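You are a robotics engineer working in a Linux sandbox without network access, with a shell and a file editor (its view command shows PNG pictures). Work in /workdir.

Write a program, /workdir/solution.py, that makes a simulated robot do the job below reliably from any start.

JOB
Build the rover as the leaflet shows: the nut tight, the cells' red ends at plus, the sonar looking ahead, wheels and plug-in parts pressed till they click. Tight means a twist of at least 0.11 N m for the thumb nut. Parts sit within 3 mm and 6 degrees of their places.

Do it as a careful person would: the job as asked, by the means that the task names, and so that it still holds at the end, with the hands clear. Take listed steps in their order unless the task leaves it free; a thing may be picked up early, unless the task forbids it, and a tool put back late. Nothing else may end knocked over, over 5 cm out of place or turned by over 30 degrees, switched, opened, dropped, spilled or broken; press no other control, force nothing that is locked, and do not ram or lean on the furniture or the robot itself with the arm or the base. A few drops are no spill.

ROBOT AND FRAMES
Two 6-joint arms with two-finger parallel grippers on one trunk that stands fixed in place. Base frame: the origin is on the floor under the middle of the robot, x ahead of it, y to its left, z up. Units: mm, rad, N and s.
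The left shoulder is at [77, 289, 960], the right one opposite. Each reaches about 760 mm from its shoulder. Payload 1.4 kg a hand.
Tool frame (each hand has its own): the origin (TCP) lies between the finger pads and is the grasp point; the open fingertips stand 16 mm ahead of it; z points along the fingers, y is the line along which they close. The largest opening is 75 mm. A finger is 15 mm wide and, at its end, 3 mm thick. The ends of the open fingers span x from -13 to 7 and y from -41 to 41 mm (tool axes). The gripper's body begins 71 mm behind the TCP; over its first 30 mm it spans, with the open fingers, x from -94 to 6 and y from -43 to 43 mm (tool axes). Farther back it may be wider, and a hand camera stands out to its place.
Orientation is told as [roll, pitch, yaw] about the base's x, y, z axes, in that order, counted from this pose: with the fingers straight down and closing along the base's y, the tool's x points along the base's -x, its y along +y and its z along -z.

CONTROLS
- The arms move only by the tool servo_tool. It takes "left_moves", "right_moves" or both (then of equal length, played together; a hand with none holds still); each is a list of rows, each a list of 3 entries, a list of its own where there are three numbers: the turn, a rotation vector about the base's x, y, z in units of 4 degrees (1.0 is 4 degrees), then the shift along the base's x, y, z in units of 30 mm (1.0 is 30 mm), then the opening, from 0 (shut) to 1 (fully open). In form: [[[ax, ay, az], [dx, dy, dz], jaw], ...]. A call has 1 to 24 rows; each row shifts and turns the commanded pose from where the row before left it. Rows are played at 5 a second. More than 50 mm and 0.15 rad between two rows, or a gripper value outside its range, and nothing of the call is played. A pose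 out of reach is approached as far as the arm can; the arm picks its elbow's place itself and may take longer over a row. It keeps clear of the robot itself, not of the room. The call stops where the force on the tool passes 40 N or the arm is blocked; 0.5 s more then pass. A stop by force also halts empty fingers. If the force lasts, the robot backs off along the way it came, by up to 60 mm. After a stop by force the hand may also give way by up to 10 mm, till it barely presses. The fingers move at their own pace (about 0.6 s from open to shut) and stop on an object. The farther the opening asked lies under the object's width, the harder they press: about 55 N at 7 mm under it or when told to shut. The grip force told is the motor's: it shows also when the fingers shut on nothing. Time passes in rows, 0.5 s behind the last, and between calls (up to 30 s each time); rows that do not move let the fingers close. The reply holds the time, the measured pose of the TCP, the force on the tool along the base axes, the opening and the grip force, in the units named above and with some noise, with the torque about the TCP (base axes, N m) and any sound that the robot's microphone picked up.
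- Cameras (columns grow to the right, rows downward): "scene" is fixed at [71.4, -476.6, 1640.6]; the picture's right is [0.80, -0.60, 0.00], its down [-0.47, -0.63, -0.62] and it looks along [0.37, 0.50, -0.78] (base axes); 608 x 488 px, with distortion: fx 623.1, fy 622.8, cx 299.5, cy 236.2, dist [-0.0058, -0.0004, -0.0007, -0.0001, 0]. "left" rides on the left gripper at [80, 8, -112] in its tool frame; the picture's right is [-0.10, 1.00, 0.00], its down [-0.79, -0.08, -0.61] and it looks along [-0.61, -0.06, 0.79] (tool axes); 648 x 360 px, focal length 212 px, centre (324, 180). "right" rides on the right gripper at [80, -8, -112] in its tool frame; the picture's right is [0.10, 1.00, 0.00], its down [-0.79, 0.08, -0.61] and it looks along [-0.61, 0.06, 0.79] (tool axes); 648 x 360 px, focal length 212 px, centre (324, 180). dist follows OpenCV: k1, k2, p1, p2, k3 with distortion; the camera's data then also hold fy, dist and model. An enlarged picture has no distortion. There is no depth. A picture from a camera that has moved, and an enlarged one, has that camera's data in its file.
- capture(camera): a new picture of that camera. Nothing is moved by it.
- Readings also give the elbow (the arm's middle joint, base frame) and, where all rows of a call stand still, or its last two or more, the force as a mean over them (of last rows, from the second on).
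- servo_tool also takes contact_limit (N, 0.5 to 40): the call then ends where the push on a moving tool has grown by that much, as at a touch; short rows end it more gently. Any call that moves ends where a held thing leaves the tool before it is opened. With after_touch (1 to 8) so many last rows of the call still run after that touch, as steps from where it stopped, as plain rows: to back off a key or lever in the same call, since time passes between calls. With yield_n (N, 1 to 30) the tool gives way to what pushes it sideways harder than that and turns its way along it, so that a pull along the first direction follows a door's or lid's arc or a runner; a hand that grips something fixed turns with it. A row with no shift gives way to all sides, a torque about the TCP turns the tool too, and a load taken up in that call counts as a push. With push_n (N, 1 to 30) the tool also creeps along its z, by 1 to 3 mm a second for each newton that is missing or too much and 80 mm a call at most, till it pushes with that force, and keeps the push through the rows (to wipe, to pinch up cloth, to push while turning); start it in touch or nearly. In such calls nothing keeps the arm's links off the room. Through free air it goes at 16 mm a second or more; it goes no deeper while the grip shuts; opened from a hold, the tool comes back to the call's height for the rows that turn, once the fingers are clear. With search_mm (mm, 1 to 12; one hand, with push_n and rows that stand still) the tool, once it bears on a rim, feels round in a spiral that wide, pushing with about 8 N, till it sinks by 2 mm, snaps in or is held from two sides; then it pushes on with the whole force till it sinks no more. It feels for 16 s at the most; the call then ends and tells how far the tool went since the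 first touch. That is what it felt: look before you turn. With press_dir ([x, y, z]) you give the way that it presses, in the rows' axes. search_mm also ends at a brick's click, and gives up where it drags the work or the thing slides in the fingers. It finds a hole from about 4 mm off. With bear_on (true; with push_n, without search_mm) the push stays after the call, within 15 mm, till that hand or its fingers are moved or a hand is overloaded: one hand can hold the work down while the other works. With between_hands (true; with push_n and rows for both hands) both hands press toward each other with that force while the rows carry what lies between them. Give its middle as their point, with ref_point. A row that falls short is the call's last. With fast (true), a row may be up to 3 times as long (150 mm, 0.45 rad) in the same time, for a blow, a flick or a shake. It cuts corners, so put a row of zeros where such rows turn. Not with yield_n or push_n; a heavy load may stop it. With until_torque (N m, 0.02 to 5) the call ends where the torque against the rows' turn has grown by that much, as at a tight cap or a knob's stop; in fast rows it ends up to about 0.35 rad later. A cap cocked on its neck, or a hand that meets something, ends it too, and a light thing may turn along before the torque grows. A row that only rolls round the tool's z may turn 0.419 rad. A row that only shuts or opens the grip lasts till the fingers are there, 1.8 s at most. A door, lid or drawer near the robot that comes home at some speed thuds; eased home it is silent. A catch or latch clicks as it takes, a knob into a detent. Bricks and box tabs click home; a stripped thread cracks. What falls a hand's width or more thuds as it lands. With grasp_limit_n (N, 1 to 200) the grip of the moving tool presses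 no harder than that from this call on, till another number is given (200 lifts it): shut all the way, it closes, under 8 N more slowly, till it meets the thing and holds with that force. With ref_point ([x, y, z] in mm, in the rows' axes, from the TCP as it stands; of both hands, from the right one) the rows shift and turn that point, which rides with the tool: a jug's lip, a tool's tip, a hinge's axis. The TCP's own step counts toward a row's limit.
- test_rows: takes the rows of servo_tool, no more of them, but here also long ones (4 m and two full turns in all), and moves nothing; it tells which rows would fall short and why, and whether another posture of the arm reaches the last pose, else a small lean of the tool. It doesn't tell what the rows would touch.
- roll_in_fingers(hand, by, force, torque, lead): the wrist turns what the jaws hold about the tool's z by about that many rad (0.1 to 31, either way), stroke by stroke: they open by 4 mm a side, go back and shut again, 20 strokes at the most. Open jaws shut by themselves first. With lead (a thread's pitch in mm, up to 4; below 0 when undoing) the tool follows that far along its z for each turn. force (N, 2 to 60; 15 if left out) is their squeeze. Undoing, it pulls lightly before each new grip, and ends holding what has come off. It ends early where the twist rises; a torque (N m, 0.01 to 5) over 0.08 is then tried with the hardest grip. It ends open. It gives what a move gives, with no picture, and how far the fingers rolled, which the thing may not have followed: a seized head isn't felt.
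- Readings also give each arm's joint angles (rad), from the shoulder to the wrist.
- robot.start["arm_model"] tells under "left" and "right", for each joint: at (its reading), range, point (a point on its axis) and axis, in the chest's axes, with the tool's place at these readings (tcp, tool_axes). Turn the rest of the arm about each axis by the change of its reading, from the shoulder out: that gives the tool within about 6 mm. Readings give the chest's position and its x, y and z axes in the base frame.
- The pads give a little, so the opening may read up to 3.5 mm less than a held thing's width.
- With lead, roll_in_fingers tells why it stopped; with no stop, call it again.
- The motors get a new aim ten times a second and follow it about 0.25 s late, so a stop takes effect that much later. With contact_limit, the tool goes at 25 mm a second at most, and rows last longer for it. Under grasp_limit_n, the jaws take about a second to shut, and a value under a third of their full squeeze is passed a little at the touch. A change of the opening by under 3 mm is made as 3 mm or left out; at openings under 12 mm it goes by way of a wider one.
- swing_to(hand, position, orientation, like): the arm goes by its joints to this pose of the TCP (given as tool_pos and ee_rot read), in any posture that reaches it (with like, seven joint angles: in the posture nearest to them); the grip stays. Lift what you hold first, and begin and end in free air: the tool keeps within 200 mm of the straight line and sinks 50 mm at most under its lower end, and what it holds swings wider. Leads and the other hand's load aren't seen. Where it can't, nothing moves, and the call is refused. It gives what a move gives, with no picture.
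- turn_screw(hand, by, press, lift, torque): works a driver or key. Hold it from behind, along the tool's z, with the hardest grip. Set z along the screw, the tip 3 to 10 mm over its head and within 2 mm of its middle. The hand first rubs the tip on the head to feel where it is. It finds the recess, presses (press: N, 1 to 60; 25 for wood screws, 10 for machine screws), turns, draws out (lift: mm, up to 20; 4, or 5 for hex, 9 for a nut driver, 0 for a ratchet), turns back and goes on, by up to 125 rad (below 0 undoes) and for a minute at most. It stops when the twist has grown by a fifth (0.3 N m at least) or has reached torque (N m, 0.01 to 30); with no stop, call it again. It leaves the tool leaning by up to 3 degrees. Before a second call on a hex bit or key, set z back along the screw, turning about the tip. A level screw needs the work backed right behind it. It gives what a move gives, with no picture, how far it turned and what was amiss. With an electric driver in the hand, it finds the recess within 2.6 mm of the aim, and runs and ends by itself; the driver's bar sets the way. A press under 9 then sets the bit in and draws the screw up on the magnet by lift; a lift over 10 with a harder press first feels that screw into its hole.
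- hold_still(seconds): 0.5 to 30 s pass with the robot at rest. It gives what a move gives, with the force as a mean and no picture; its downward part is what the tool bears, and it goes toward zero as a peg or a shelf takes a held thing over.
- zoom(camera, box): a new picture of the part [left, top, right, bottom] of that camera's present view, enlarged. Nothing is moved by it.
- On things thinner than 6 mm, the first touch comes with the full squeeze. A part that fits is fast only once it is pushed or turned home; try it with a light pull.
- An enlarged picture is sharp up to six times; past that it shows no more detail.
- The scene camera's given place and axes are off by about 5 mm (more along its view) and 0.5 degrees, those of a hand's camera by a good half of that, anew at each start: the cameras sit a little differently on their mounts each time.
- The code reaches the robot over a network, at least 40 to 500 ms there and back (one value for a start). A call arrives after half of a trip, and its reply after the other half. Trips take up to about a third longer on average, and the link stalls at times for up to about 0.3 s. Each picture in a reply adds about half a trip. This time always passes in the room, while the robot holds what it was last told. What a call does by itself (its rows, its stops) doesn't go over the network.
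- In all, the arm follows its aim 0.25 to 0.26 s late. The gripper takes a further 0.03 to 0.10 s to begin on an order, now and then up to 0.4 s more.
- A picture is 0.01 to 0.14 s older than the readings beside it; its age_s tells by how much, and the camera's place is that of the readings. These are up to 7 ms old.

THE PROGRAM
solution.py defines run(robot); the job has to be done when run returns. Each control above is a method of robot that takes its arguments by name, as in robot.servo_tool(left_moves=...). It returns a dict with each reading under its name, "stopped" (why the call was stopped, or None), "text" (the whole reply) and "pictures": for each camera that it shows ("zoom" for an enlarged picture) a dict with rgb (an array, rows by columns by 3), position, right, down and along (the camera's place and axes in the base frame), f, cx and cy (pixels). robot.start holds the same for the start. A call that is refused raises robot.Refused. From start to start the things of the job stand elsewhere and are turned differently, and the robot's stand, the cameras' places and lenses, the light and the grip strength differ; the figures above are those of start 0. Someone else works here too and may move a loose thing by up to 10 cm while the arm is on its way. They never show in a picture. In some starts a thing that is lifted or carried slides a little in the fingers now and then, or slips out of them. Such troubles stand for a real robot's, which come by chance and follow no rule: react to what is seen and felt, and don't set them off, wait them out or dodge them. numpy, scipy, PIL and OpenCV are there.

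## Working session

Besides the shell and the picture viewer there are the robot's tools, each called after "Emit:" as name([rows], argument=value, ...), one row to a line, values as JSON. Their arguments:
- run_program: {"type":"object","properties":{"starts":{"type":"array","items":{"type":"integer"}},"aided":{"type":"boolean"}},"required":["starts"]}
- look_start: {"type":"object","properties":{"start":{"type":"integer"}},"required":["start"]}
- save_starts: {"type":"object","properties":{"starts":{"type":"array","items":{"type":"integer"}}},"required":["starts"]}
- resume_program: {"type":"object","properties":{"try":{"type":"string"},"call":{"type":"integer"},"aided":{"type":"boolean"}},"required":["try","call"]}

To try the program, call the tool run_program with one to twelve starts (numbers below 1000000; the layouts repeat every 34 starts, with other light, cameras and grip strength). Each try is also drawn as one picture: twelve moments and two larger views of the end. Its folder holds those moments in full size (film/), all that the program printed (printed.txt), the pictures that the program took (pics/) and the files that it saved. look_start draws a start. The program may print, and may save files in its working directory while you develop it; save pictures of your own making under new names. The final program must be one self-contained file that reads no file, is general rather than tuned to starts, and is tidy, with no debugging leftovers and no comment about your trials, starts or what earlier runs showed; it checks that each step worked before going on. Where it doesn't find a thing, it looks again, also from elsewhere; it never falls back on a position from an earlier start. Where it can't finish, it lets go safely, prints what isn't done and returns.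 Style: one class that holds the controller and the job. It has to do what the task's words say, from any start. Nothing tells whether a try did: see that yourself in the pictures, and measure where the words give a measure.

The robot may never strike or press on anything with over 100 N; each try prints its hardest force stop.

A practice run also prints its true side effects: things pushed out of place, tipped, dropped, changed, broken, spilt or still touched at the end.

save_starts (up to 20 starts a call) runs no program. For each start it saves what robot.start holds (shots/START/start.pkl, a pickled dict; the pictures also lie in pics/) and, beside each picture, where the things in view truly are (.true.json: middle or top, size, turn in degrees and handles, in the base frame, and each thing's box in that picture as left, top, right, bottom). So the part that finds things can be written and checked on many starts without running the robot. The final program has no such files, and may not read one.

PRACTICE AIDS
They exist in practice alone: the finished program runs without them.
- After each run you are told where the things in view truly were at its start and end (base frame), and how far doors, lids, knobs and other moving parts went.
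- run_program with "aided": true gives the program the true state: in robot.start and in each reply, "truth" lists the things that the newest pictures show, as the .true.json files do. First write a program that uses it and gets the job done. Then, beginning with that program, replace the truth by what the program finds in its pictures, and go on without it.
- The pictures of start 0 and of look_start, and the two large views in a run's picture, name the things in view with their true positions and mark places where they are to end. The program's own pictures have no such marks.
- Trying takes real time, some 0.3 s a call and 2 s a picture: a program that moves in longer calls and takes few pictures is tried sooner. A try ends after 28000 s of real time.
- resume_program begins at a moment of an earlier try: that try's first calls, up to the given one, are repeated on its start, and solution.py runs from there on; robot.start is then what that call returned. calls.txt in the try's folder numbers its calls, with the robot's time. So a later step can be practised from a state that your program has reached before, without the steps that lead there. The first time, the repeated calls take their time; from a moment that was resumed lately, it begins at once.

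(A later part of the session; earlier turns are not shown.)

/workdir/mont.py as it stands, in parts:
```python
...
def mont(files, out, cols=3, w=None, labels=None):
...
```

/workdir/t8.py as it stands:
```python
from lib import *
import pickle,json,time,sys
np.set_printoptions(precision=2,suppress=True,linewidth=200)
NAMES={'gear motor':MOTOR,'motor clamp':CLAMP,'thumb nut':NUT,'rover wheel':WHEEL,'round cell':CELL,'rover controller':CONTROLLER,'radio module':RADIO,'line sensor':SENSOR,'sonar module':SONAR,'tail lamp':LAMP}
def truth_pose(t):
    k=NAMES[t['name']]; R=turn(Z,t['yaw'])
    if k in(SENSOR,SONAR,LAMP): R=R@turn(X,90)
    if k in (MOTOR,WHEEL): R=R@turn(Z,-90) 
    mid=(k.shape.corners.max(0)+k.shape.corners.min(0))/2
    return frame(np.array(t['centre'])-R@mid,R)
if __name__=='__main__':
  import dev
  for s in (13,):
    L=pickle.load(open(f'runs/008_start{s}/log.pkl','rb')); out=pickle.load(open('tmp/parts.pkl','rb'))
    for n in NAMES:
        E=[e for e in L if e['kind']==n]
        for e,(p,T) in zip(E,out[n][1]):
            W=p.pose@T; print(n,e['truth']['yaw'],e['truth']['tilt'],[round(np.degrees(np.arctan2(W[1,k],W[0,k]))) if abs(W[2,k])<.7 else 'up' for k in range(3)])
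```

```bash
cd /workdir; cat src/g_see.py; sed -n 1,178p src/d_vision.py
```

```text
    # ------------------------------------------------------------ looking

    def photo(self, arm, point, span):
        """An enlarged picture that shows about span mm round a point."""
        camera = self.tool(arm) @ self.mount(arm)
        local = carry(inverse(camera), point)
        half = arm.lens.size / 2 / np.clip(arm.lens.size[1] * local[2] / (arm.lens.f * span), 1, 6)
        middle = np.clip(pixels(arm.lens, local), half, arm.lens.size - half)
        return self.snap(arm, np.r_[middle - half, middle + half])

    def snap(self, arm, box):
        reply = self.robot.zoom(camera=arm.side, box=[int(round(side)) for side in box])
        self.note({**self.reading, "heard": "", **reply})
        pic = picture(reply["pictures"]["zoom"])
        pic.arm, pic.motors, pic.trend = arm, self.motors(arm), arm.trend
        pic.fingers = finger_shape(round(self.width(arm) + (1.5 if arm.load else 0), 1))
        self.place_camera(pic)
        return pic

    def place_camera(self, pic):
        pic.joints = pic.motors + self.bend(pic.arm, pic.motors, pic.trend)
        pic.tool = links(pic.arm, pic.joints)[0]
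        pic.pose = pic.tool @ self.mount(pic.arm)

    def scenery(self, pic, without=None):
        """All known things but one, with their poses in the camera's axes."""
        things = [(pic.fingers, pic.tool)] + ([] if without is CHASSIS else [(CHASSIS, self.chassis)])
        for part in self.parts:
            if part is not without:
                holder = next((arm for arm in self.arms if arm.load is part), None)
                things.append((part.kind.shape, self.tool(holder) @ part.held if holder else self.pose_of(part)))
        return [(body, inverse(pic.pose) @ pose) for body, pose in things]

    def match(self, pic, body, pose, others, mm, degrees, axes=np.eye(3), seek=0.0, turns=(0,)):
        """Fit a shape that is guessed to within so many mm and degrees.

        It is first sought up to seek mm off in the picture, with each of the turns about the vertical.
        The result's mark is its score, less a little for how far it lies from the guess.
        """
        guess = inverse(pic.pose) @ pose
        starts = [guess]
        if seek:
            tries = [slide(pic, body, inverse(pic.pose) @ nudged(pose, np.r_[0, 0, 0, np.radians(by) * Z]), others,
                           seek, max(0.7, seek / 35)) for by in turns]
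            starts = [start for start, _ in sorted(tries, key=lambda tried: -tried[1])[:3]] + starts
        reaches = (5, 3, 3, 2, 1.2, 0.7, 0.5, 0.4)[0 if len(turns) > 1 else 2:]
        weight = spread(mm, degrees, pic.pose[:3, :3].T @ axes)

        def fitted(start, reaches):
            result = fit(pic, body, start, others, guess, weight, reaches)
            result.mark = result.score - 0.006 * gap(guess, result.pose) @ weight @ gap(guess, result.pose)
            return result

        result = fitted(starts[0], reaches)
        for start in starts[1:]:
            if result.score < 0.68:
                result = max(result, fitted(start, reaches[-6:] if start is guess else reaches),
                             key=lambda tried: tried.mark)
        for _ in range(10):
            if not 0.2 < result.score < 0.68:
                break
            jolt = self.random.multivariate_normal(np.zeros(6), np.linalg.inv(weight + spread(1.3, 5)))
            result = max(result, fitted(nudged(result.pose, jolt), (1.2, 0.7, 0.5, 0.4)), key=lambda tried: tried.mark)
        result.local, result.pose = result.pose, pic.pose @ result.pose
        return result

    def update(self, residual, noise):
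        """Kalman step on what is learnt; residual() gives what a measurement misses by, and the slopes of that."""
        prior = self.learnt.copy()
        for _ in range(4):
            miss, slopes_ = residual()
            miss, total = miss + slopes_ @ (self.learnt - prior), slopes_ @ self.doubt @ slopes_.T + noise
            gain = np.linalg.solve(total, slopes_ @ self.doubt).T
            self.adopt(prior + gain @ miss)
        if miss @ np.linalg.solve(total, miss) > 45:
            self.adopt(prior)
            return False
        self.doubt -= gain @ total @ gain.T
        return True

    def learn_mount(self, arm):
        """Find where the camera sits on the hand from the outline of the fingers."""
        for _ in range(2):
            pic = self.photo(arm, carry(self.tool(arm), (0, 0, -12)), 85)
            seen = self.match(pic, pic.fingers, pic.tool, [], 4, 0.4, seek=9)
            if seen.score > 0.55:
                break
        else:
            return False
        mount = inverse(seen.local)
        lever = swayed(mount[:3, :3], mount[:3, 3])
        noise = lever @ np.linalg.inv(seen.weight + spread(10, 2)) @ lever.T + np.linalg.inv(spread(0.2, 0.05))
        return self.update(lambda: (gap(self.mount(arm), mount), np.eye(len(self.learnt))[arm.mount_slots]), noise)

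    def resting_chassis(self):
        *place, heading = self.learnt[CHASSIS_SLOTS]
        return frame(place, turn(Z, np.degrees(heading)))

    def loosen_chassis(self, mm, degrees):
        self.doubt[[60, 61, 63], [60, 61, 63]] += np.array([mm, mm, np.radians(degrees)]) ** 2

    def expect_chassis(self, place, heading):
        """Forget where the chassis was, for a new guess."""
        self.learnt[CHASSIS_SLOTS][[0, 1, 3]] = *place, np.radians(heading)
        self.chassis = self.resting_chassis()
        self.loosen_chassis(60, 20)

    def learn_from_chassis(self, pic, seen):
        """The chassis lies flat on the table, so each sight of it tells how the arm's readings err."""
        arm = pic.arm

        def residual():
            self.place_camera(pic)
            pose, slopes_ = pic.pose @ seen.local, np.zeros((6, len(self.learnt)))
            slopes_[:, arm.joint_slots] = jacobian(arm, pic.joints, pose[:3, 3]) @ bends(arm, pic.motors, pic.trend)
            slopes_[:, arm.mount_slots] = swayed(pic.tool[:3, :3], pose[:3, 3] - pic.pose[:3, 3])
            slopes_[:, arm.base_slots] = swayed(np.eye(3), pose[:3, 3] - carry(arm.base, arm.root))
            slopes_[:, CHASSIS_SLOTS] = -np.eye(6)[:, [0, 1, 2, 5]]
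            return gap(pose, self.resting_chassis()), slopes_

        both, wobble = np.kron(np.eye(2), pic.pose[:3, :3]), 0.0012 * jacobian(arm, pic.joints, seen.pose[:3, 3])
        noise = both @ np.linalg.inv(seen.weight / 2 + spread(50, 20)) @ both.T + wobble @ wobble.T
        noise += np.linalg.inv(spread(0.2, 0.05))
        if not self.update(residual, noise):
            self.loosen_chassis(100, 60)
            self.update(residual, noise)
        self.place_camera(pic)
        self.chassis = pic.pose @ seen.local

    def see_chassis(self, pic, mm=3.0, degrees=1.0):
        others = self.scenery(pic, CHASSIS)
        seen = self.match(pic, CHASSIS, self.chassis, others, mm, degrees, seek=2.5 * mm,
                          turns=3 * np.arange(-(degrees // 2), degrees // 2 + 1))
        if seen.score > (0.6 if mm > 10 else 0.48) and seen.count > 150:
            self.learn_from_chassis(pic, seen)
            return True
        return False

    def sight_chassis(self, arm, point, mm=3.0, degrees=1.0, span=130):
        """Look at the chassis round a point; gives the picture."""
        for more in (1, 3):
            pic = self.photo(arm, point, span * more ** 0.5)
            if self.see_chassis(pic, mm * more, degrees * more):
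                return pic
        raise Setback("the chassis is not where it was")

    def viewpoints(self, arm, target, near, far, count=4000):
        """Joint angles and camera poses, drawn at random, from which a point is seen clear of the fingers."""
        draw = self.random.uniform
        turns = draw((-180, -50, -20), (180, 50, 20), (count, 3))
        axes = Rotation.from_euler("ZYX", turns, degrees=True).as_matrix() @ DOWN
        mount = self.mount(arm)
        sight = np.einsum("nij,nj->ni", axes @ mount[:3, :3], unit(draw((-0.3, -0.55, 1), (0.3, -0.3, 1), (count, 3))))
        tools = np.tile(np.eye(4), (count, 1, 1))
        tools[:, :3, :3], tools[:, :3, 3] = axes, target - sight * draw(near, far, (count, 1)) - axes @ mount[:3, 3]
        angles, room = self.feasible(arm, tools)
        good = (room > 0.2) & (sight[:, 2] < -0.3) & (tools[:, 0, 3] > 230) & (np.abs(angles[:, 0]) < 1.15)
        good[good] = headroom(grown(self.heights(), 20), tools[good], np.vstack(hand_points(FULL_OPENING))) > 30
        return angles[good], tools[good] @ mount

    def look_from(self, target, near, far, merit):
        """Bring a camera to where it sees a target from the way that has the most merit; gives the arm."""
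        options = []
        for arm in self.arms:
            angles, cameras = self.viewpoints(arm, target, near, far)
            marks = (merit(unit(cameras[:, :3, 3] - target)) - 0.06 * np.abs(angles - self.joints(arm)).max(axis=1)
                     - np.linalg.norm(cameras[:, :3, 3] - target, axis=1) / 2000)
            options += [(marks.max(), arm, angles[marks.argmax()])] if len(marks) else []
        if not options:
            raise Setback("a place on the table cannot be looked at")
        _, arm, angles = max(options, key=lambda option: option[0])
        self.travel(arm, angles, 3)
        return arm

    def look_down(self, target):
        return self.look_from(target, 170, 420, lambda ways: ways[:, 2])

    def calibrate(self, arm, views=6):
        """Look at the chassis in postures that differ in every joint."""
        taken, seen = [], 0
        for _ in range(views + 4):
            angles, cameras = self.viewpoints(arm, self.chassis[:3, 3], 220, 420)
            steep = unit(cameras[:, :3, 3] - self.chassis[:3, 3])[:, 2] > 0.55
            novelty = np.min([np.linalg.norm((angles - old) * (1, 1.5, 1, 1.5, 1.5, 0.6), axis=1) for old in taken]
                             or [-np.linalg.norm(angles - FOLDED, axis=1)], axis=0)
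            effort = np.abs(angles - self.joints(arm)).max(axis=1)
            taken.append(angles[np.argmax(np.minimum(novelty, 1.2) + 9 * steep - 0.2 * effort)])
            self.travel(arm, taken[-1], 3)
            rough = np.sqrt(self.doubt[arm.joint_slots, arm.joint_slots][3, 3]) * 400 + 3
            pic = self.photo(arm, self.chassis[:3, 3], 260)
            if self.see_chassis(pic, rough, rough / 4):
                seen += 1
                self.learn_tint(pic)
            if seen == views:
                break
        return seen >= 3

# ---------------------------------------------------------------- pictures


def picture(data):
    axes = square(np.array([data["right"], data["down"], data["along"]]).T)
    return SimpleNamespace(rgb=data["rgb"].astype(np.float32), f=data["f"], middle=np.array([data["cx"], data["cy"]]),
                           size=np.array(data["rgb"].shape[1::-1]), pose=frame(data["position"], axes))


def pixels(pic, points):
    """Where points, given in the camera's axes, lie in the picture."""
    return pic.middle + pic.f * points[..., :2] / np.maximum(points[..., 2:], 1.0)


def rays_at(pic, uv):
    flat = (np.asarray(uv, float) - pic.middle) / pic.f
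    return unit(np.concatenate([flat, np.ones_like(flat[..., :1])], axis=-1))


def colours_at(image, uv):
    at = (uv - 0.5).astype(np.float32)
    return cv2.remap(image, at[..., 0], at[..., 1], cv2.INTER_LINEAR, borderMode=cv2.BORDER_REPLICATE)


def within(pic, uv, margin):
    return np.all((uv > margin) & (uv < pic.size - margin), axis=-1)


def agreement(pic, pose, points, colours):
    """How well the picture shows known colours at points of a thing with this pose, from -1 to 1."""
    shown = colours_at(pic.rgb, pixels(pic, carry(inverse(pic.pose) @ pose, points[None])))
    return np.corrcoef(shown.ravel(), colours.ravel())[0, 1]


def edges_seen(pic, body, pose, others=(), most=700):
    """Points on the edges that the camera sees, with the paints on both sides. Poses are in the camera's axes."""
    points = carry(pose, body.points)
    rays = unit(points)
    left, right = body.left @ pose[:3, :3].T, body.right @ pose[:3, :3].T
    facing = np.c_[np.sum(left * rays, axis=1), np.sum(right * rays, axis=1)] < 0
    crease = facing.all(axis=1) & (np.sum(left * right, axis=1) < 0.85)
    keep = np.flatnonzero(((facing[:, 0] != facing[:, 1]) | crease) & (points[:, 2] > 20)
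                          & within(pic, pixels(pic, points), 4))
    keep = keep[np.linspace(0, len(keep) - 1, min(len(keep), 3 * most)).astype(int)]
    points, rays, tangents = points[keep], rays[keep], body.tangents[keep] @ pose[:3, :3].T
    across = unit(np.cross(tangents, rays))
    across *= np.sign(np.sum(across * (left + right)[keep], axis=1))[:, None]
    distance = np.linalg.norm(points, axis=1)
    aside = across * np.maximum(0.3, 1.2 * distance / pic.f)[:, None]
    depth, paint = cast([(body, pose), *others], np.zeros(3),
                        unit(np.vstack([points + 0.02 * across, points - aside, points + aside])))
    depth, (_, inner, outer) = depth.reshape(3, -1), paint.reshape(3, -1)
    crease = crease[keep]
    good = (depth[0] > distance - 0.5) & (inner == body.paint[keep]) & (depth[1] > distance - 3)
    good &= (inner != PAINT["unsure"]) & (outer != PAINT["unsure"]) & (depth[2] > distance - 3)
    plain = np.abs(PALETTE[inner] - PALETTE[outer]).max(axis=1) < 30
    good &= ~plain | (inner == PAINT["steel"]) | (crease & (inner != PAINT["rim"]))
    good = np.flatnonzero(good)
    good = good[np.linspace(0, len(good) - 1, min(len(good), most)).astype(int)]
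    uv = pixels(pic, points[good])
    along = unit(pixels(pic, points[good] + 0.1 * tangents[good]) - uv)
    normals = along[:, ::-1] * (1, -1)
    normals *= np.sign(np.sum(normals * (pixels(pic, points[good] + 0.1 * across[good]) - uv), axis=1))[:, None]
    metal = (inner == PAINT["steel"]) | (inner == PAINT["gold"])
    loose = (plain | (inner == PAINT["steel"]) | (outer == PAINT["steel"])
             | ((inner == PAINT["cream"]) & (outer == PAINT["table"])))
    return SimpleNamespace(points=body.points[keep][good], normals=normals, inner=inner[good], outer=outer[good],
                           loose=loose[good], crease=(crease & plain & ~metal)[good])


TONES = np.array([[0.25, 0.25, 0.25], [1.0, -1.0, 0.0], [0.45, 0.45, -0.9]])


def edge_strengths(pic, edges, uv, reach):
    """How much the picture, at whole pixel steps across each edge, changes as that edge's paints would have it."""
    steps = np.arange(-reach - 3, reach + 4)
    along = edges.normals[:, ::-1] * (1, -1)
    line = uv[:, None] + steps[None, :, None] * edges.normals[:, None]
    profile = sum(colours_at(pic.rgb, line + k * along[:, None]) for k in (-2, -1, 0, 1, 2)) / 5
    rise = (profile[:, 4:] + profile[:, 3:-1] - profile[:, 1:-3] - profile[:, :-4]) / 2
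    level = (profile[:, 4:] + profile[:, :-4]).mean(axis=2) / 2 + 25
    change = rise @ TONES.T
    wanted = unit((PALETTE[edges.outer] - PALETTE[edges.inner]) @ TONES.T)
    size = np.linalg.norm(change, axis=2)
    agree = np.einsum("ijk,ik->ij", change, wanted)
    raw = np.where(edges.loose[:, None], size, np.maximum(agree, 0) ** 2 / (size + 1e-6))
    return raw, raw / level


def edge_offsets(pic, edges, uv, reach):
    """How many pixels outward each edge is found, and how sure that is."""
    raw, strength = edge_strengths(pic, edges, uv, reach)
    steps = np.arange(-reach, reach + 1)
    peak = (raw[:, 1:-1] >= raw[:, :-2]) & (raw[:, 1:-1] > raw[:, 2:])
    sure = 1 - np.exp(-(strength[:, 1:-1] / 0.15) ** 2)
    merit = peak * np.sqrt(strength[:, 1:-1]) * sure * np.exp(-0.7 * (steps / reach) ** 2)
    best, rows = merit.argmax(axis=1), np.arange(len(uv))
    before, top, after = (raw[rows, best + k] for k in range(3))
    fine = np.clip(0.5 * (after - before) / (2 * top - before - after + 1e-6), -0.5, 0.5)
    return steps[best] + fine, (peak * sure)[rows, best]


def slopes(pic, edges, pose):
    """Pixels that each edge moves outward for each component of a nudge of the pose."""
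    points = carry(pose, edges.points)
    pull = np.c_[edges.normals, -np.sum(edges.normals * points[:, :2], axis=1) / points[:, 2]] * pic.f / points[:, 2:]
    return np.c_[pull, np.cross(points - pose[:3, 3], pull)]


def spread(mm, degrees, axes=np.eye(3)):
    """The weight of a guess that is good to so many mm along, and degrees about, the given axes."""
    both = np.kron(np.eye(2), axes)
    return both @ np.diag(np.r_[np.broadcast_to(mm, 3), np.radians(np.broadcast_to(degrees, 3))] ** -2.0) @ both.T


def fit(pic, body, pose, others=(), guess=None, weight=spread(20, 10), reaches=(3, 2, 1.2, 0.7, 0.5, 0.4)):
    """Lay a shape's edges on those of the picture, seeking them within the reaches (mm) in turn.

    The outline may show a little swollen or shrunk, so a small thing's size tells little of how far away it is.
    """
    guess, prior = pose if guess is None else guess, block_diag(weight, 0.15 ** -2)
    result = SimpleNamespace(pose=pose, score=0.0, count=0, weight=weight, metal=0.0)
    for reach_mm in reaches:
        edges = edges_seen(pic, body, pose, others)
        if len(edges.points) < 12:
            return result
        scale = pic.f / np.median(carry(pose, edges.points)[:, 2])
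        reach, outline = max(2, round(reach_mm * scale)), ~edges.crease
        uv = pixels(pic, carry(pose, edges.points))
        offsets, sure = edge_offsets(pic, edges, uv, reach)
        sure = sure * np.where(outline, 1, 0.4 * (reach_mm < 1))
        rows, step, back = np.c_[slopes(pic, edges, pose), scale * outline], np.zeros(7), np.r_[gap(pose, guess), 0]
        for width in (reach, reach / 2, reach / 3, max(0.6, reach / 5)):
            weights = sure / (1 + ((offsets - rows @ step) / width) ** 2) ** 2
            trust = min(1, 60 / len(rows)) / max(0.5, reach / 5) ** 2
            normal = trust * (rows.T * weights) @ rows
            step = np.linalg.solve(normal + prior, trust * rows.T @ (weights * offsets) + prior @ back)
        pose = nudged(pose, step[:6])
    matched = sure * np.exp(-0.5 * ((offsets - rows @ step) / max(1.0, 0.2 * scale)) ** 2)
    weight = normal[:6, :6] - np.outer(normal[6, :6], normal[6, :6]) / (normal + prior)[6, 6]
    return SimpleNamespace(pose=pose, score=matched[outline].sum() / (outline.sum() + 5), count=len(rows),
                           weight=weight, metal=np.sum((matched - 0.4)[edges.inner == PAINT["steel"]]))


def slide(pic, body, pose, others=(), reach_mm=15, blur_mm=0.7):
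    """Shift a shape across the line of sight to where its outline meets the most edges; gives the pose and a mark."""
    edges = edges_seen(pic, body, pose, others, most=160)
    use = ~edges.crease
    if use.sum() < 10:
        return pose, 0.0
    points = carry(pose, edges.points[use])
    scale = pic.f / np.median(points[:, 2])
    shrink = max(1, round(blur_mm * scale))
    cache = pic.__dict__.setdefault("slopes", {})
    if shrink not in cache:
        small = cv2.GaussianBlur(pic.rgb, (0, 0), 0.8 * shrink)[shrink // 2::shrink, shrink // 2::shrink]
        level = small.mean(axis=2, keepdims=True) + 25
        cache[shrink] = [cv2.Sobel(small, -1, *way) / 4 @ TONES.T.astype(np.float32) / level
                         for way in ((1, 0), (0, 1))]
    by_x, by_y = cache[shrink]
    n = max(1, round(reach_mm * scale / shrink))
    by_x, by_y = (np.pad(g, ((n, n + 1), (n, n + 1), (0, 0))) for g in (by_x, by_y))
    wanted = unit((PALETTE[edges.outer] - PALETTE[edges.inner]) @ TONES.T).astype(np.float32)
    total = np.zeros((2 * n + 1, 2 * n + 1), np.float32)
    cells = (pixels(pic, points) / shrink).astype(int)
    for (u, v), (nx, ny), tone, loose in zip(cells, edges.normals[use], wanted[use], edges.loose[use]):
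        window = np.s_[v:v + 2 * n + 1, u:u + 2 * n + 1]
        change = float(nx) * by_x[window] + float(ny) * by_y[window]
        size = np.sqrt(np.einsum("ijk,ijk->ij", change, change))
        value = 0.7 * size if loose else np.maximum(change @ tone, 0) ** 2 / (size + 1e-6)
        total += value / (value + 0.15)
    v, u = np.unravel_index(total.argmax(), total.shape)
    middle = points.mean(axis=0)
    ray = rays_at(pic, pixels(pic, middle) + (np.array([u, v]) - n) * shrink)
    swing = Rotation.from_rotvec(np.cross(unit(middle), ray)).as_matrix()
    return frame(axes=swing) @ pose, total.max() / (len(cells) + 5)
```

```bash
cd /workdir; cat > t88.py <<'EOF'
import glob,re,sys
import numpy as np
rows=[]
for d in sorted(glob.glob('runs/0[78][0-9]_start*')):
    try: L=open(d+'/log.txt').read().splitlines()
    except: continue
    idx=[i for i,l in enumerate(L) if ' stood ' in l]
    for i in idx:
        v=lambda l:[float(x) for x in re.findall(r'-?\d+\.\d*',l[l.index('['):])]
        st=v(L[i]); sc=L[i].split()[2]
        j=i+1
        while ' miss ' not in L[j]: j+=1
        m0=v(L[j])
        # following tries till next stood / CK / setback
        k=j+1; forces=0; last=None; ok=None; touches=[]
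        while k<len(L) and ' stood ' not in L[k] and not L[k].startswith('CK') and 'setback' not in L[k]:
            if ' miss ' in L[k]: last=v(L[k])
            if ' force ' in L[k]: forces+=1; touches.append(last[:3])
            k+=1
        ok = k<len(L) and L[k].startswith('CK')
        rows.append((d,L[i].split()[0],sc,st[:3],m0[:3],forces,ok,touches))
for r in rows:
    if r[5]>1 or not r[6] or abs(r[4][2])>0.8: print(r[0][5:],r[1],r[2],r[3],r[4],r[5],r[6],r[7][-2:])
z=np.array([r[4][2] for r in rows]); f=np.array([r[5] for r in rows])
print(len(rows), z.mean(), z.std(), np.bincount(f))
EOF
python3 t88.py
```

```text
070_start12 1212.4 0.93 [0.1, -0.1, 1.9] [0.5, -0.8, 0.1] 2 True [[-6.8, 1.5, 0.7], [9.9, -0.3, 1.0]]
070_start12 1801.1 0.93 [-0.1, 0.1, 0.6] [-1.7, -1.6, 0.1] 4 False [[-1.3, 1.1, 1.2], [-0.8, 1.8, 1.4]]
070_start12 1923.2 0.9 [-1.1, 0.0, 4.6] [-1.6, -1.7, 0.7] 5 False [[-2.4, 0.0, 2.9], [0.1, -0.2, 4.0]]
070_start12 2124.4 0.94 [-0.4, -0.7, 1.9] [-0.6, -2.4, 0.0] 2 True [[6.9, -6.5, 0.1], [-9.9, -0.6, 0.4]]
070_start26 1198.0 0.9 [0.1, 0.7, 0.7] [0.8, -2.0, 1.2] 1 True [[8.6, -0.3, 1.2]]
070_start37 1092.4 0.88 [0.0, -0.3, 2.1] [-0.9, 2.1, 0.3] 2 True [[6.1, 0.6, 1.0], [-4.2, -0.4, 1.7]]
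070_start48 1225.1 0.89 [-0.5, 0.2, 2.5] [-1.5, -0.7, 0.6] 4 False [[-2.4, 1.1, 2.3], [1.0, -0.6, 2.1]]
070_start48 1322.8 0.9 [-0.1, -0.6, 0.2] [0.0, -0.8, 0.4] 5 False [[4.3, -4.4, 1.6], [-1.1, 5.6, 2.0]]
070_start48 1681.3 0.91 [-0.0, -0.8, 0.2] [-0.1, -0.2, -0.7] 4 False [[-0.2, 3.0, 0.2], [0.4, -1.3, 1.0]]
070_start48 1751.8 0.91 [1.0, -0.4, -3.6] [2.7, 1.9, -0.7] 2 True [[0.4, -0.8, 1.7], [8.3, -0.5, 0.7]]
070_start50 1170.9 0.96 [0.1, -0.1, -0.4] [-0.7, 0.2, -0.1] 2 True [[0.4, -0.0, 1.2], [8.4, -0.0, 0.5]]
070_start53 1017.7 0.92 [0.0, -2.3, -0.5] [3.2, 3.1, 0.8] 4 False [[0.8, -2.6, -1.7], [0.9, 1.7, -0.3]]
070_start53 1105.1 0.94 [0.1, 1.0, 5.3] [-2.1, 0.8, 0.4] 2 True [[-0.8, 1.5, 1.8], [-5.9, 0.8, 2.3]]
070_start54 1198.5 0.93 [0.1, -0.7, 1.0] [1.4, 2.7, 0.6] 2 True [[-1.0, -0.1, 2.1], [6.2, 0.6, 1.4]]
070_start55 1039.8 0.92 [-0.0, -0.2, 2.2] [-2.2, -0.9, 0.1] 2 True [[4.8, 0.9, 0.8], [-9.1, -0.0, 1.4]]
070_start55 1158.4 0.92 [0.0, -0.8, 0.9] [0.0, -1.3, 0.9] 4 False [[1.3, 2.9, 2.6], [6.6, 0.8, 2.6]]
070_start55 1249.2 0.93 [-0.1, 0.2, -0.3] [-0.4, -1.7, 1.0] 1 True [[9.4, 0.7, 1.6]]
070_start55 1330.0 0.95 [0.0, -0.2, 0.1] [1.3, 0.5, -0.3] 2 True [[-0.3, -2.0, 0.5], [-10.7, 0.3, 0.6]]
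070_start57 1329.0 0.97 [0.1, -0.2, 2.9] [-1.1, -1.7, 0.2] 2 True [[5.7, 0.4, 1.0], [-8.9, -0.5, 1.3]]
070_start57 1464.2 0.96 [0.0, -0.2, 0.2] [0.6, -1.4, 0.6] 2 True [[-7.2, -5.1, 1.0], [8.8, 0.3, 1.5]]
070_start64 918.4 0.96 [-0.0, -0.2, -0.6] [0.1, 0.0, 0.6] 4 False [[1.1, 0.4, 3.1], [0.4, -0.9, 1.5]]
070_start64 1010.2 0.95 [-0.0, 0.0, 0.1] [0.2, -0.4, 0.4] 5 False [[1.1, 2.6, 3.1], [1.3, 1.7, 3.2]]
070_start64 1159.3 0.96 [-0.1, -0.0, 0.1] [-0.3, -0.3, 0.1] 4 False [[-0.3, -3.2, 1.7], [-1.0, -2.2, 1.6]]
070_start64 1236.6 0.96 [0.0, -0.1, -0.1] [0.1, -1.3, 0.1] 2 True [[-4.7, -4.6, 0.8], [4.5, -1.7, 1.1]]
071_start27 968.7 0.89 [0.1, -0.3, 1.4] [-0.3, -1.7, 0.3] 4 False [[0.2, -0.6, 1.2], [0.5, -0.6, 1.3]]
071_start33 1428.2 0.95 [0.1, 0.4, 3.6] [-1.2, -2.3, 0.2] 2 True [[0.5, -1.4, 0.4], [-8.4, 0.6, 0.8]]
071_start45 852.2 0.95 [0.1, -0.7, 2.5] [1.2, -1.7, -0.9] 1 True [[6.6, 0.6, 1.2]]
072_start71 1142.8 0.94 [0.1, -0.4, 3.4] [0.9, 3.6, -0.3] 2 True [[0.4, -0.4, 0.4], [-5.8, -1.2, 0.8]]
072_start71 1263.3 0.91 [0.1, -0.7, 3.1] [2.2, 1.0, -0.9] 1 True [[9.4, -0.2, 0.7]]
072_start72 1255.4 0.96 [0.0, -0.3, -0.1] [1.4, -1.2, -0.2] 2 True [[0.8, 0.7, 0.1], [7.6, 0.5, 0.3]]
072_start74 1141.4 0.92 [-0.1, -0.1, 0.2] [-0.7, 0.0, -1.4] 4 False [[0.4, 1.8, 1.1], [0.5, -1.8, 2.1]]
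072_start76 994.1 0.94 [0.0, 0.1, 1.4] [-1.5, -1.4, -0.4] 2 True [[-0.1, 0.1, 0.4], [-9.2, -0.4, 0.8]]
072_start77 1138.1 0.96 [0.1, -0.0, 2.8] [-1.8, -2.7, -0.3] 2 True [[-0.3, 0.5, 0.6], [-9.7, -0.1, 1.0]]
072_start99 1304.2 0.96 [0.6, -0.3, 2.0] [-1.8, 0.1, 0.5] 4 False [[0.1, 2.4, 3.5], [-0.1, 2.1, 1.8]]
076_start114 1370.3 0.95 [0.1, 0.2, 3.5] [0.5, -1.6, -0.1] 3 True [[0.1, -0.7, 0.2], [8.2, 0.5, 0.5]]
076_start116 1063.7 0.95 [0.1, 0.5, 2.4] [-0.8, -2.7, -0.1] 2 True [[-0.3, 0.9, 0.6], [-9.1, 0.5, 0.6]]
076_start119 1215.8 0.95 [0.0, 0.4, 1.0] [-1.3, -1.5, -0.2] 4 False [[-0.1, -0.9, 0.7], [0.8, -1.4, 1.3]]
076_start122 1366.7 0.92 [0.1, 0.4, 4.9] [0.1, -4.5, 0.1] 4 True [[0.3, -2.0, 0.6], [-9.7, -0.6, 0.7]]
076_start123 1094.7 0.91 [-0.0, 0.8, 2.2] [-2.6, -2.2, -0.9] 1 True [[-9.0, 0.1, 0.2]]
076_start123 1194.8 0.96 [0.0, 0.3, 2.7] [0.1, -2.8, -0.2] 2 True [[0.3, 11.7, 0.5], [9.3, 0.1, 0.9]]
076_start124 1024.4 0.94 [0.2, 0.0, -1.0] [0.5, 1.9, -0.2] 2 True [[-0.4, 2.6, 0.5], [9.8, -0.3, 0.2]]
076_start124 1124.7 0.95 [0.0, -0.1, 1.2] [-1.6, -0.4, -0.3] 2 True [[-1.1, 0.0, 0.2], [-9.7, -0.1, 0.4]]
076_start125 1527.4 0.92 [0.0, 0.6, 1.3] [0.7, 0.2, -0.3] 2 True [[-0.2, -1.7, 0.3], [8.2, 0.9, 0.7]]
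077_start126 853.8 0.92 [-0.0, -0.1, 0.8] [-0.3, -0.8, -0.2] 4 False [[0.1, 1.3, 0.6], [-0.3, -1.6, 0.8]]
077_start126 1040.3 0.94 [0.0, -1.1, 1.9] [-2.6, 0.1, -0.2] 4 False [[-0.7, -0.7, 0.2], [-0.5, 0.4, 0.4]]
077_start126 1136.9 0.94 [0.2, -1.4, 4.3] [-1.9, -3.3, -0.0] 3 True [[0.1, -1.2, -0.3], [-6.6, 0.5, 0.4]]
077_start127 1171.0 0.91 [0.1, -1.0, 1.3] [0.4, -0.8, -0.5] 2 True [[-0.7, 0.0, 0.4], [-10.0, -0.1, 0.6]]
077_start129 992.1 0.94 [0.1, 0.7, 3.0] [-1.4, -2.3, -0.3] 2 True [[0.1, -0.2, 0.6], [-8.4, -0.2, 1.0]]
077_start133 1184.9 0.87 [0.1, 0.7, 3.1] [-1.7, -1.3, -0.1] 4 False [[-0.7, -0.6, 0.3], [0.0, -0.4, 0.8]]
077_start134 1378.4 0.95 [-0.3, -1.1, 1.3] [0.2, -1.2, -0.8] 2 True [[0.6, -0.1, 1.2], [7.5, 0.2, 0.6]]
077_start135 1178.7 0.94 [0.1, 0.5, 3.6] [-0.4, -3.2, 0.1] 3 True [[-0.5, 0.6, 0.2], [-9.4, 0.2, 0.5]]
077_start135 1358.4 0.97 [-0.0, 0.4, 0.9] [0.3, -1.7, -0.3] 2 True [[0.1, 0.6, 0.6], [8.8, 0.2, 0.8]]
077_start136 1421.4 0.95 [-0.0, 0.2, 0.5] [1.3, 0.2, -0.2] 2 True [[0.6, 0.4, 0.1], [8.9, 0.4, 0.4]]
084_start151 1125.8 0.89 [-0.5, 1.4, 1.9] [-0.2, -2.4, -1.7] 4 False [[-0.1, -4.9, -2.1], [-1.4, -2.5, -1.6]]
084_start151 1227.5 0.81 [0.9, -0.7, -3.8] [0.2, 1.7, -5.4] 5 False [[-7.1, -0.9, -2.6], [-10.3, -1.7, -2.6]]
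084_start160 952.1 0.96 [0.0, -0.5, 1.0] [0.7, -2.4, -0.6] 4 False [[0.7, 1.2, 0.5], [0.6, -0.4, 0.4]]
084_start160 1182.3 0.92 [0.1, -0.3, 1.8] [-1.0, -0.3, -0.4] 2 True [[-0.3, 0.5, 0.0], [-9.8, 0.0, 0.1]]
084_start161 1213.2 0.9 [0.2, -0.1, 4.1] [-0.9, -2.6, 0.2] 4 False [[-0.9, -0.2, 0.6], [-1.1, 0.5, 0.4]]
084_start161 1335.6 0.86 [-0.1, -0.7, 0.0] [2.9, -1.1, -0.3] 2 True [[-0.6, 0.3, 0.5], [-5.9, -0.8, 0.5]]
084_start164 1094.5 0.96 [-0.1, 0.3, 0.4] [-0.9, -0.1, -0.3] 4 False [[-0.1, 4.9, 3.2], [-0.5, 2.0, 0.7]]
084_start165 1211.0 0.87 [0.2, 0.5, 5.2] [0.2, -3.8, 0.1] 3 True [[0.7, -2.2, 0.4], [-7.9, -0.0, 0.9]]
084_start170 1334.1 0.9 [-0.0, 0.4, 0.1] [-1.2, -0.1, -0.2] 4 False [[-1.0, -1.3, 0.4], [-0.8, -0.3, 0.6]]
169 -0.21242603550295858 0.5885691471517662 [  0 112  29   4  20   4]
```

```bash
cd /workdir; grep -n -E " 11(0[6-9]|[1-4][0-9])\.[0-9]" runs/084_start151/calls.txt | head -50; ls runs/084_start151/pics | sed -n 1,5p; cat devbot.py | head -150
```

```text
636:636 1106.3 s servo_tool
637:637 1106.5 s zoom
638:638 1108.9 s servo_tool
639:639 1109.1 s zoom
640:640 1110.2 s swing_to
641:641 1114.6 s servo_tool
642:642 1114.8 s zoom
643:643 1117.2 s servo_tool
644:644 1117.4 s zoom
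645:645 1119.5 s servo_tool
646:646 1119.7 s zoom
647:647 1120.1 s zoom
648:648 1122.3 s servo_tool
649:649 1123.7 s servo_tool
650:650 1125.8 s servo_tool
651:651 1126.0 s zoom
652:652 1126.4 s zoom
653:653 1128.1 s servo_tool
654:654 1128.3 s zoom
655:655 1130.4 s servo_tool
656:656 1130.6 s zoom
657:657 1132.7 s servo_tool
658:658 1132.9 s zoom
659:659 1135.0 s servo_tool
660:660 1135.2 s zoom
661:661 1135.6 s zoom
662:662 1137.8 s servo_tool
663:663 1138.0 s zoom
664:664 1141.3 s servo_tool
665:665 1141.4 s zoom
666:666 1143.8 s servo_tool
667:667 1145.6 s servo_tool
668:668 1145.8 s zoom
669:669 1147.5 s servo_tool
670:670 1147.7 s zoom
671:671 1149.9 s servo_tool
000_left.json
000_left.png
000_right.json
000_right.png
000_scene.json
from lib import *
import pickle,time
np.set_printoptions(precision=2,suppress=True,linewidth=200)
def slim(pic):
    d=dict(vars(pic)); d['rgb']=pic.rgb.astype(np.uint8); d['arm']=pic.arm.side; d.pop('slopes',0); d['fingers']=None; return d
import re,traceback,cv2
from t8 import NAMES,truth_pose
def short(text):
    return ' '.join(l for l in text.split('\n') if not re.match(r'\s*(clock|left_|right_|chest|left joints|right joints|:)',l))[:200]
class Dev(RoverBuilder):
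    ab=False; cap=4200; verbose=True; save=True; n=0; quiet=('load',)
    def tell(self,what,*a):
        import io
        out=io.StringIO()
        with contextlib.redirect_stdout(out): self.tell2(what,*a)
        with open('log.txt','a') as f: f.write(out.getvalue())
    def halted(self,arms,reason):
        self.tell('halted',reason,[self.force(a) for a in arms]); super().halted(arms,reason)
    def match(self,pic,body,pose,others,*a,**k):
        r=super().match(pic,body,pose,others,*a,**k)
        import sys; who=sys._getframe(2).f_code.co_name if sys._getframe(1).f_code.co_name=='sought' else sys._getframe(1).f_code.co_name
        if r.score<0.55 and who in('see_part','see_seated','see_chassis'):
            nm=lambda x:next((n for n,v in FIXED.items() if getattr(v,'shape',v) is x),None) or self.width(pic.arm)
            d=slim(pic); d.pop('tints',0); d['rgb']=cv2.imencode('.png',d['rgb'])[1]
            pickle.dump((d,nm(body),pose,[(nm(x),p) for x,p in others],a,k,r.score),open('m%06.1f_%s.pkl'%(self.reading['clock'],who),'wb'))
        return r
    def recover(self):
        self.tell('recover'); super().recover()
    def note(self,reply):
        super().note(reply)
        if reply['clock']>self.cap: raise TimeoutError('cap')
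        if reply.get('heard'): self.tell('heard',reply['heard'])
        if (t:=short(reply.get('text',''))).strip() and 'pictures' in reply and 'zoom' not in reply['pictures']:
            with open('texts.txt','a') as f: f.write('%.1f %s\n'%(reply['clock'],t))
        with open('trace.pkl','ab') as f:
            pickle.dump((reply['clock'],self.chassis.astype('f'),{a.side:(self.tool(a).astype('f'),(self.command(a)-self.motors(a)).astype('f'),self.force(a),reply[a.side+'_moment'],self.width(a),self.motors(a).astype('f')) for a in self.arms}),f)
    def bear(self,pushes,start,end):
        if self.ab and len(pushes)==2 and end>0:
            start=super().bear([SimpleNamespace(**{**vars(p),"sway":np.zeros((3,6))}) for p in pushes],start,end); self.tell("PLAIN",end)
            if self.clicked(): self.tell('PLAIN',end); return start
        r=super().bear(pushes,start,end)
        if self.clicked() and len(pushes)==1: self.tell('SWAY',end)
        return r
    def chart(self):
        super().chart(); show_map(self)
    def tell2(self,what,*a):
        c='%6.1f %s'%(self.reading['clock'],what); F=lambda g:np.r_[g[:3],np.degrees(g[3:])].round(1)
        if what in('part','load'):
            part,pic,seen=a[:3]; ref=a[3] if what=='part' else pic.tool@part.taken
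            g=gap(ref,seen.pose)
            if what=='load': g=np.kron(np.eye(2),pic.tool[:3,:3].T)@g
            print(c,part.kind.name,'%.2f'%seen.score,seen.count,F(g))
            if self.save and (what=='part' or seen.score<0.55):
                import dev; self.n+=1; cv2.imwrite('v%04d_%s.jpg'%(self.reading['clock'],what),dev.draw(pic,[(part.kind.shape,seen.local)]+self.scenery(pic,part),1))
        elif what=='clue':
            kind,pic,seen=a; import dev; self.n+=1; cv2.imwrite('v%04d_%s_%.2f.jpg'%(self.reading['clock'],kind.name.replace(' ','_'),seen.score),dev.draw(pic,[(kind.shape,seen.local)],1))
            print(c,kind.name,'%.2f'%seen.score,seen.pose[:3,3].round(),seen.pose[2,:3])
        elif what=='step': checkpoint(self,'%.0f %s'%(self.reading['clock'],a[0]))
        elif what=='plan': m=a[1]; print(c,a[0].kind.name,m.arm.side,'SEAT' if m.seating else m.goal[:2,3].round(),np.round(m.hold.tilts),m.hold.width)
        elif what=='ends':
            print(c,np.round(a[2],1)); self.n+=1; cv2.imwrite('v%03d_ends.png'%self.n,a[1].rgb[...,::-1].astype(np.uint8)); pickle.dump((a[0].pose,slim(a[1])),open('v%03d_ends.pkl'%self.n,'wb'))
        elif what=='inspect':
            part,pic,seen,miss=a; r=fit(pic,part.kind.shape,seen.local,self.scenery(pic,part),None,spread(8,2),(.7,.5,.4))
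            print(c,part.kind.name,'%.2f'%seen.score,seen.count,F(miss),'loose',F(gap(part.seat,inverse(self.chassis)@pic.pose@r.pose))[:3],'d %.0f'%np.linalg.norm(r.pose[:3,3]))
            import dev; self.n+=1; cv2.imwrite('v%04d_%s.jpg'%(self.reading['clock'],what),dev.draw(pic,[(part.kind.shape,seen.local)]+self.scenery(pic,part),1))
        elif what=='trim': print(c,int(a[0]),(1e3*a[1]).round().astype(int),(1e3*a[2]).round().astype(int))
        elif what=='grip': print(c,a[1],a[2],F(a[3]))
        elif what=='miss': print(c,F(a[1]))
        elif what=='press': print(c,a[0],a[2],short(a[3]))
        else: print(c,*a)
def all_truth(s):
    import json,glob
    T={}
    for f in glob.glob('/workdir/shots/%d/pics/*.true.json'%(s%34)):
        d=json.load(open(f)); d=d if isinstance(d,list) else d.get('things',d)
        for t in d: T[t['name'],tuple(np.round(t['centre']))]=t
    return list(T.values())
def from_truth(b,truth):
    ch=[t for t in truth if t['name']=='rover chassis'][0]
    b.learnt[60:]=*ch['centre'][:2],740,np.radians(ch['yaw']); b.chassis=b.resting_chassis()
    b.parts=[Part(NAMES[t['name']],truth_pose(t),6.*(NAMES[t['name']] in (WHEEL,CELL))) for t in truth if t['name'] in NAMES]
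    for p in b.parts: p.pose=tidied(p.kind,p.pose)
    b.note_rest()
    b.ground[:]=0; b.bare[:]=False
    xs=np.array([p.pose[:2,3] for p in b.parts]); lo,hi=cells_of(xs.min(0)-15),cells_of(xs.max(0)+15); b.bare[lo[0]:hi[0],lo[1]:hi[1]]=True
    g=np.full(MAP_SHAPE,-999,np.float32)
    for t in truth:
        T=frame((*t['centre'][:2],0),turn(Z,t.get('yaw',0)))
        if t['name']=='wheel rest': stamp(g,shape([(block((150,130,12)),'wood')]),T)
    lf=[t for t in truth if t['name']=='leaflet']
    T=frame((*lf[0]['centre'][:2],0),turn(Z,lf[0]['yaw'])) if lf else frame((ch['centre'][0]+230,ch['centre'][1],0),turn(Z,-90))
    for k in range(12): stamp(g,shape([(block((390,10,2*min(275,30*k+30)),(0,-45+9*k,0)),'wood')]),T)
    b.ground=np.maximum(b.ground,g)
def guarded(f):
    def run(robot):
        try: f(robot)
        except Exception: print(''.join(traceback.format_exc().split('\n  File')[-3:])[-900:])
    return run
import glob,os
class Counting:
    def __init__(s,robot,n=0): s.r=robot; s.n=n; s.start=robot.start; s.Refused=robot.Refused
    def __getattr__(s,k):
        f=getattr(s.r,k)
        def g(**kw): s.n+=1; return f(**kw)
        return g
FIXED={k.name:k for k in LEAFLET_ORDER}; FIXED['chassis']=CHASSIS
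def checkpoint(b,label=''):
    class P(pickle.Pickler):
        def persistent_id(s,o): return next((n for n,k in FIXED.items() if k is o),None)
    d={k:v for k,v in vars(b).items() if k not in('robot','reading')}
    with open('ck_%d_%.1f.pkl'%(b.robot.n,b.reading['clock']),'wb') as f: P(f).dump(d)
    print('CK',b.robot.n,label)
def builder(robot,cls,runs=None):
    """a fresh builder, or one restored from the checkpoint that matches a resumed moment"""
    if robot.start['clock']<1: return cls(Counting(robot)),True
    class U(pickle.Unpickler):
        def persistent_load(s,n): return FIXED[n]
    fs=sorted(glob.glob('/workdir/runs/%s/ck_*.pkl'%(runs or '*_'+os.getcwd().split('_')[-1])))
    f=min(fs[::-1],key=lambda f:abs(float(f.split('_')[-1][:-4])-robot.start['clock']))
    b=cls.__new__(cls); vars(b).update(U(open(f,'rb')).load()); b.robot=Counting(robot,int(f.split('_')[-2])); patch(b); b.reading=dict(robot.start); print('from',f,robot.start['clock']); return b,False
def start_no(): return int(re.search(r'start(\d+)',os.getcwd()).group(1))
def aided_setup(b):
    from_truth(b,all_truth(start_no()))
    for arm in b.arms: b.swing(arm,b.motors(arm))
    for arm in b.arms:
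        b.travel(arm,solve(arm,frame((300,np.sign(arm.root[1])*170,1030),turn(Y,-10)@DOWN))[0],3)
        assert b.learn_mount(arm) and b.calibrate(arm)
    checkpoint(b,'calibrated')
def fit_part(b,p):
    for _ in range(4):
        seats=[s for s in p.kind.seats if not any(q.seat is not None and q.kind is p.kind and apart(q.seat,s)[0]<5 for q in b.parts)]
        m=b.plan(p,seats); print('PLAN',p.kind.name,m and (m.arm.side,m.seating,np.round(m.hold.tilts),m.hold.width))
        b.take(p,m)
        if m.seating: r=b.seat(p,m); checkpoint(b,p.kind.name); return r
        b.put_down(p,m)

def show_map(b,name='map.png'):
    h=b.heights()-b.table(); im=cv2.applyColorMap((np.sqrt(np.clip(h,0,300)/300)*255).astype(np.uint8),cv2.COLORMAP_JET); im[b.bare&(h<1)]=(120,170,120); cv2.imwrite(name,im[::-1,::-1])
def setup(b):
    for arm in b.arms: b.swing(arm,b.motors(arm))
    b.find_chassis()
    for arm in b.arms:
        b.overlook(arm,420,b.chassis[1,3]+np.sign(arm.root[1])*200)
        assert b.learn_mount(arm) and b.calibrate(arm)
    b.survey(); show_map(b); T=all_truth(start_no())
    err=[min(np.linalg.norm(truth_pose(t)[:2,3]-p.pose[:2,3]) for t in T if NAMES.get(t['name']) is p.kind) for p in b.parts]
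    print('missing',[k.name for k in b.missing()],'worst %.0f'%max(err),'|',', '.join(b.cl))
    checkpoint(b,'surveyed')
def load_ck(f,cls=None):
    class U(pickle.Unpickler):
```

```bash
cd /workdir; ls runs/084_start151/pics | grep -E "^(63[7-9]|64|65|66)" | grep png; ls runs/084_start151/pics | sed -n 400,410p; cat mont.py
```

```text
639_zoom.png
640_zoom.png
642_zoom.png
644_zoom.png
646_zoom.png
647_zoom.png
649_zoom.png
651_zoom.png
653_zoom.png
657_zoom.png
661_zoom.png
666_zoom.png
669_zoom.png
1377_zoom.png
1382_zoom.json
1382_zoom.png
1383_zoom.json
1383_zoom.png
1384_zoom.json
1384_zoom.png
1385_zoom.json
1385_zoom.png
1390_zoom.json
1390_zoom.png
import cv2, numpy as np, sys
def mont(files, out, cols=3, w=None, labels=None):
    ims=[cv2.imread(f) if isinstance(f,str) else f for f in files]
    if w: ims=[cv2.resize(i,(w,int(i.shape[0]*w/i.shape[1])),interpolation=cv2.INTER_AREA) for i in ims]
    H=max(i.shape[0] for i in ims); W=max(i.shape[1] for i in ims)
    rows=(len(ims)+cols-1)//cols
    M=np.zeros((rows*H,cols*W,3),np.uint8)
    for k,i in enumerate(ims):
        i=i.copy()
        if labels: cv2.putText(i,str(labels[k]),(4,18),0,0.6,(0,255,255),2)
        M[k//cols*H:k//cols*H+i.shape[0],k%cols*W:k%cols*W+i.shape[1]]=i
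    cv2.imwrite(out,M)
if __name__=='__main__':
    mont(sys.argv[4:],sys.argv[1],int(sys.argv[2]),int(sys.argv[3]) or None,[f.split('/')[-1][:3] for f in sys.argv[4:]])
```

```bash
cd /workdir; cat > zp.py <<'EOF'
"""zp.py RUN t0 t1 ... : montage of the zoom pictures nearest to those times -> tmp/m.png"""
import sys,glob,re,numpy as np
from mont import mont
def zooms(run):
    ts=[float(l.split()[1]) for l in open('runs/%s/calls.txt'%run) if l.split()[-1]=='zoom']
    fs=sorted(glob.glob('runs/%s/pics/*_zoom.png'%run),key=lambda f:int(f.split('/')[-1].split('_')[0]))
    assert len(ts)==len(fs),(len(ts),len(fs))
    return np.array(ts),fs
if __name__=='__main__':
    ts,fs=zooms(sys.argv[1]); k=[np.abs(ts-float(t)).argmin() for t in sys.argv[2:]]
    mont([fs[i] for i in k],'tmp/m.png',2 if len(k)<=4 else 3,None if len(k)<=4 else 560,[ts[i] for i in k]); print([fs[i] for i in k])
EOF
python3 zp.py 084_start151 1119.7 1126.0 1138.0 1141.4 1227.7 1244.2
```

```text
['runs/084_start151/pics/705_zoom.png', 'runs/084_start151/pics/710_zoom.png', 'runs/084_start151/pics/723_zoom.png', 'runs/084_start151/pics/725_zoom.png', 'runs/084_start151/pics/794_zoom.png', 'runs/084_start151/pics/809_zoom.png']
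```

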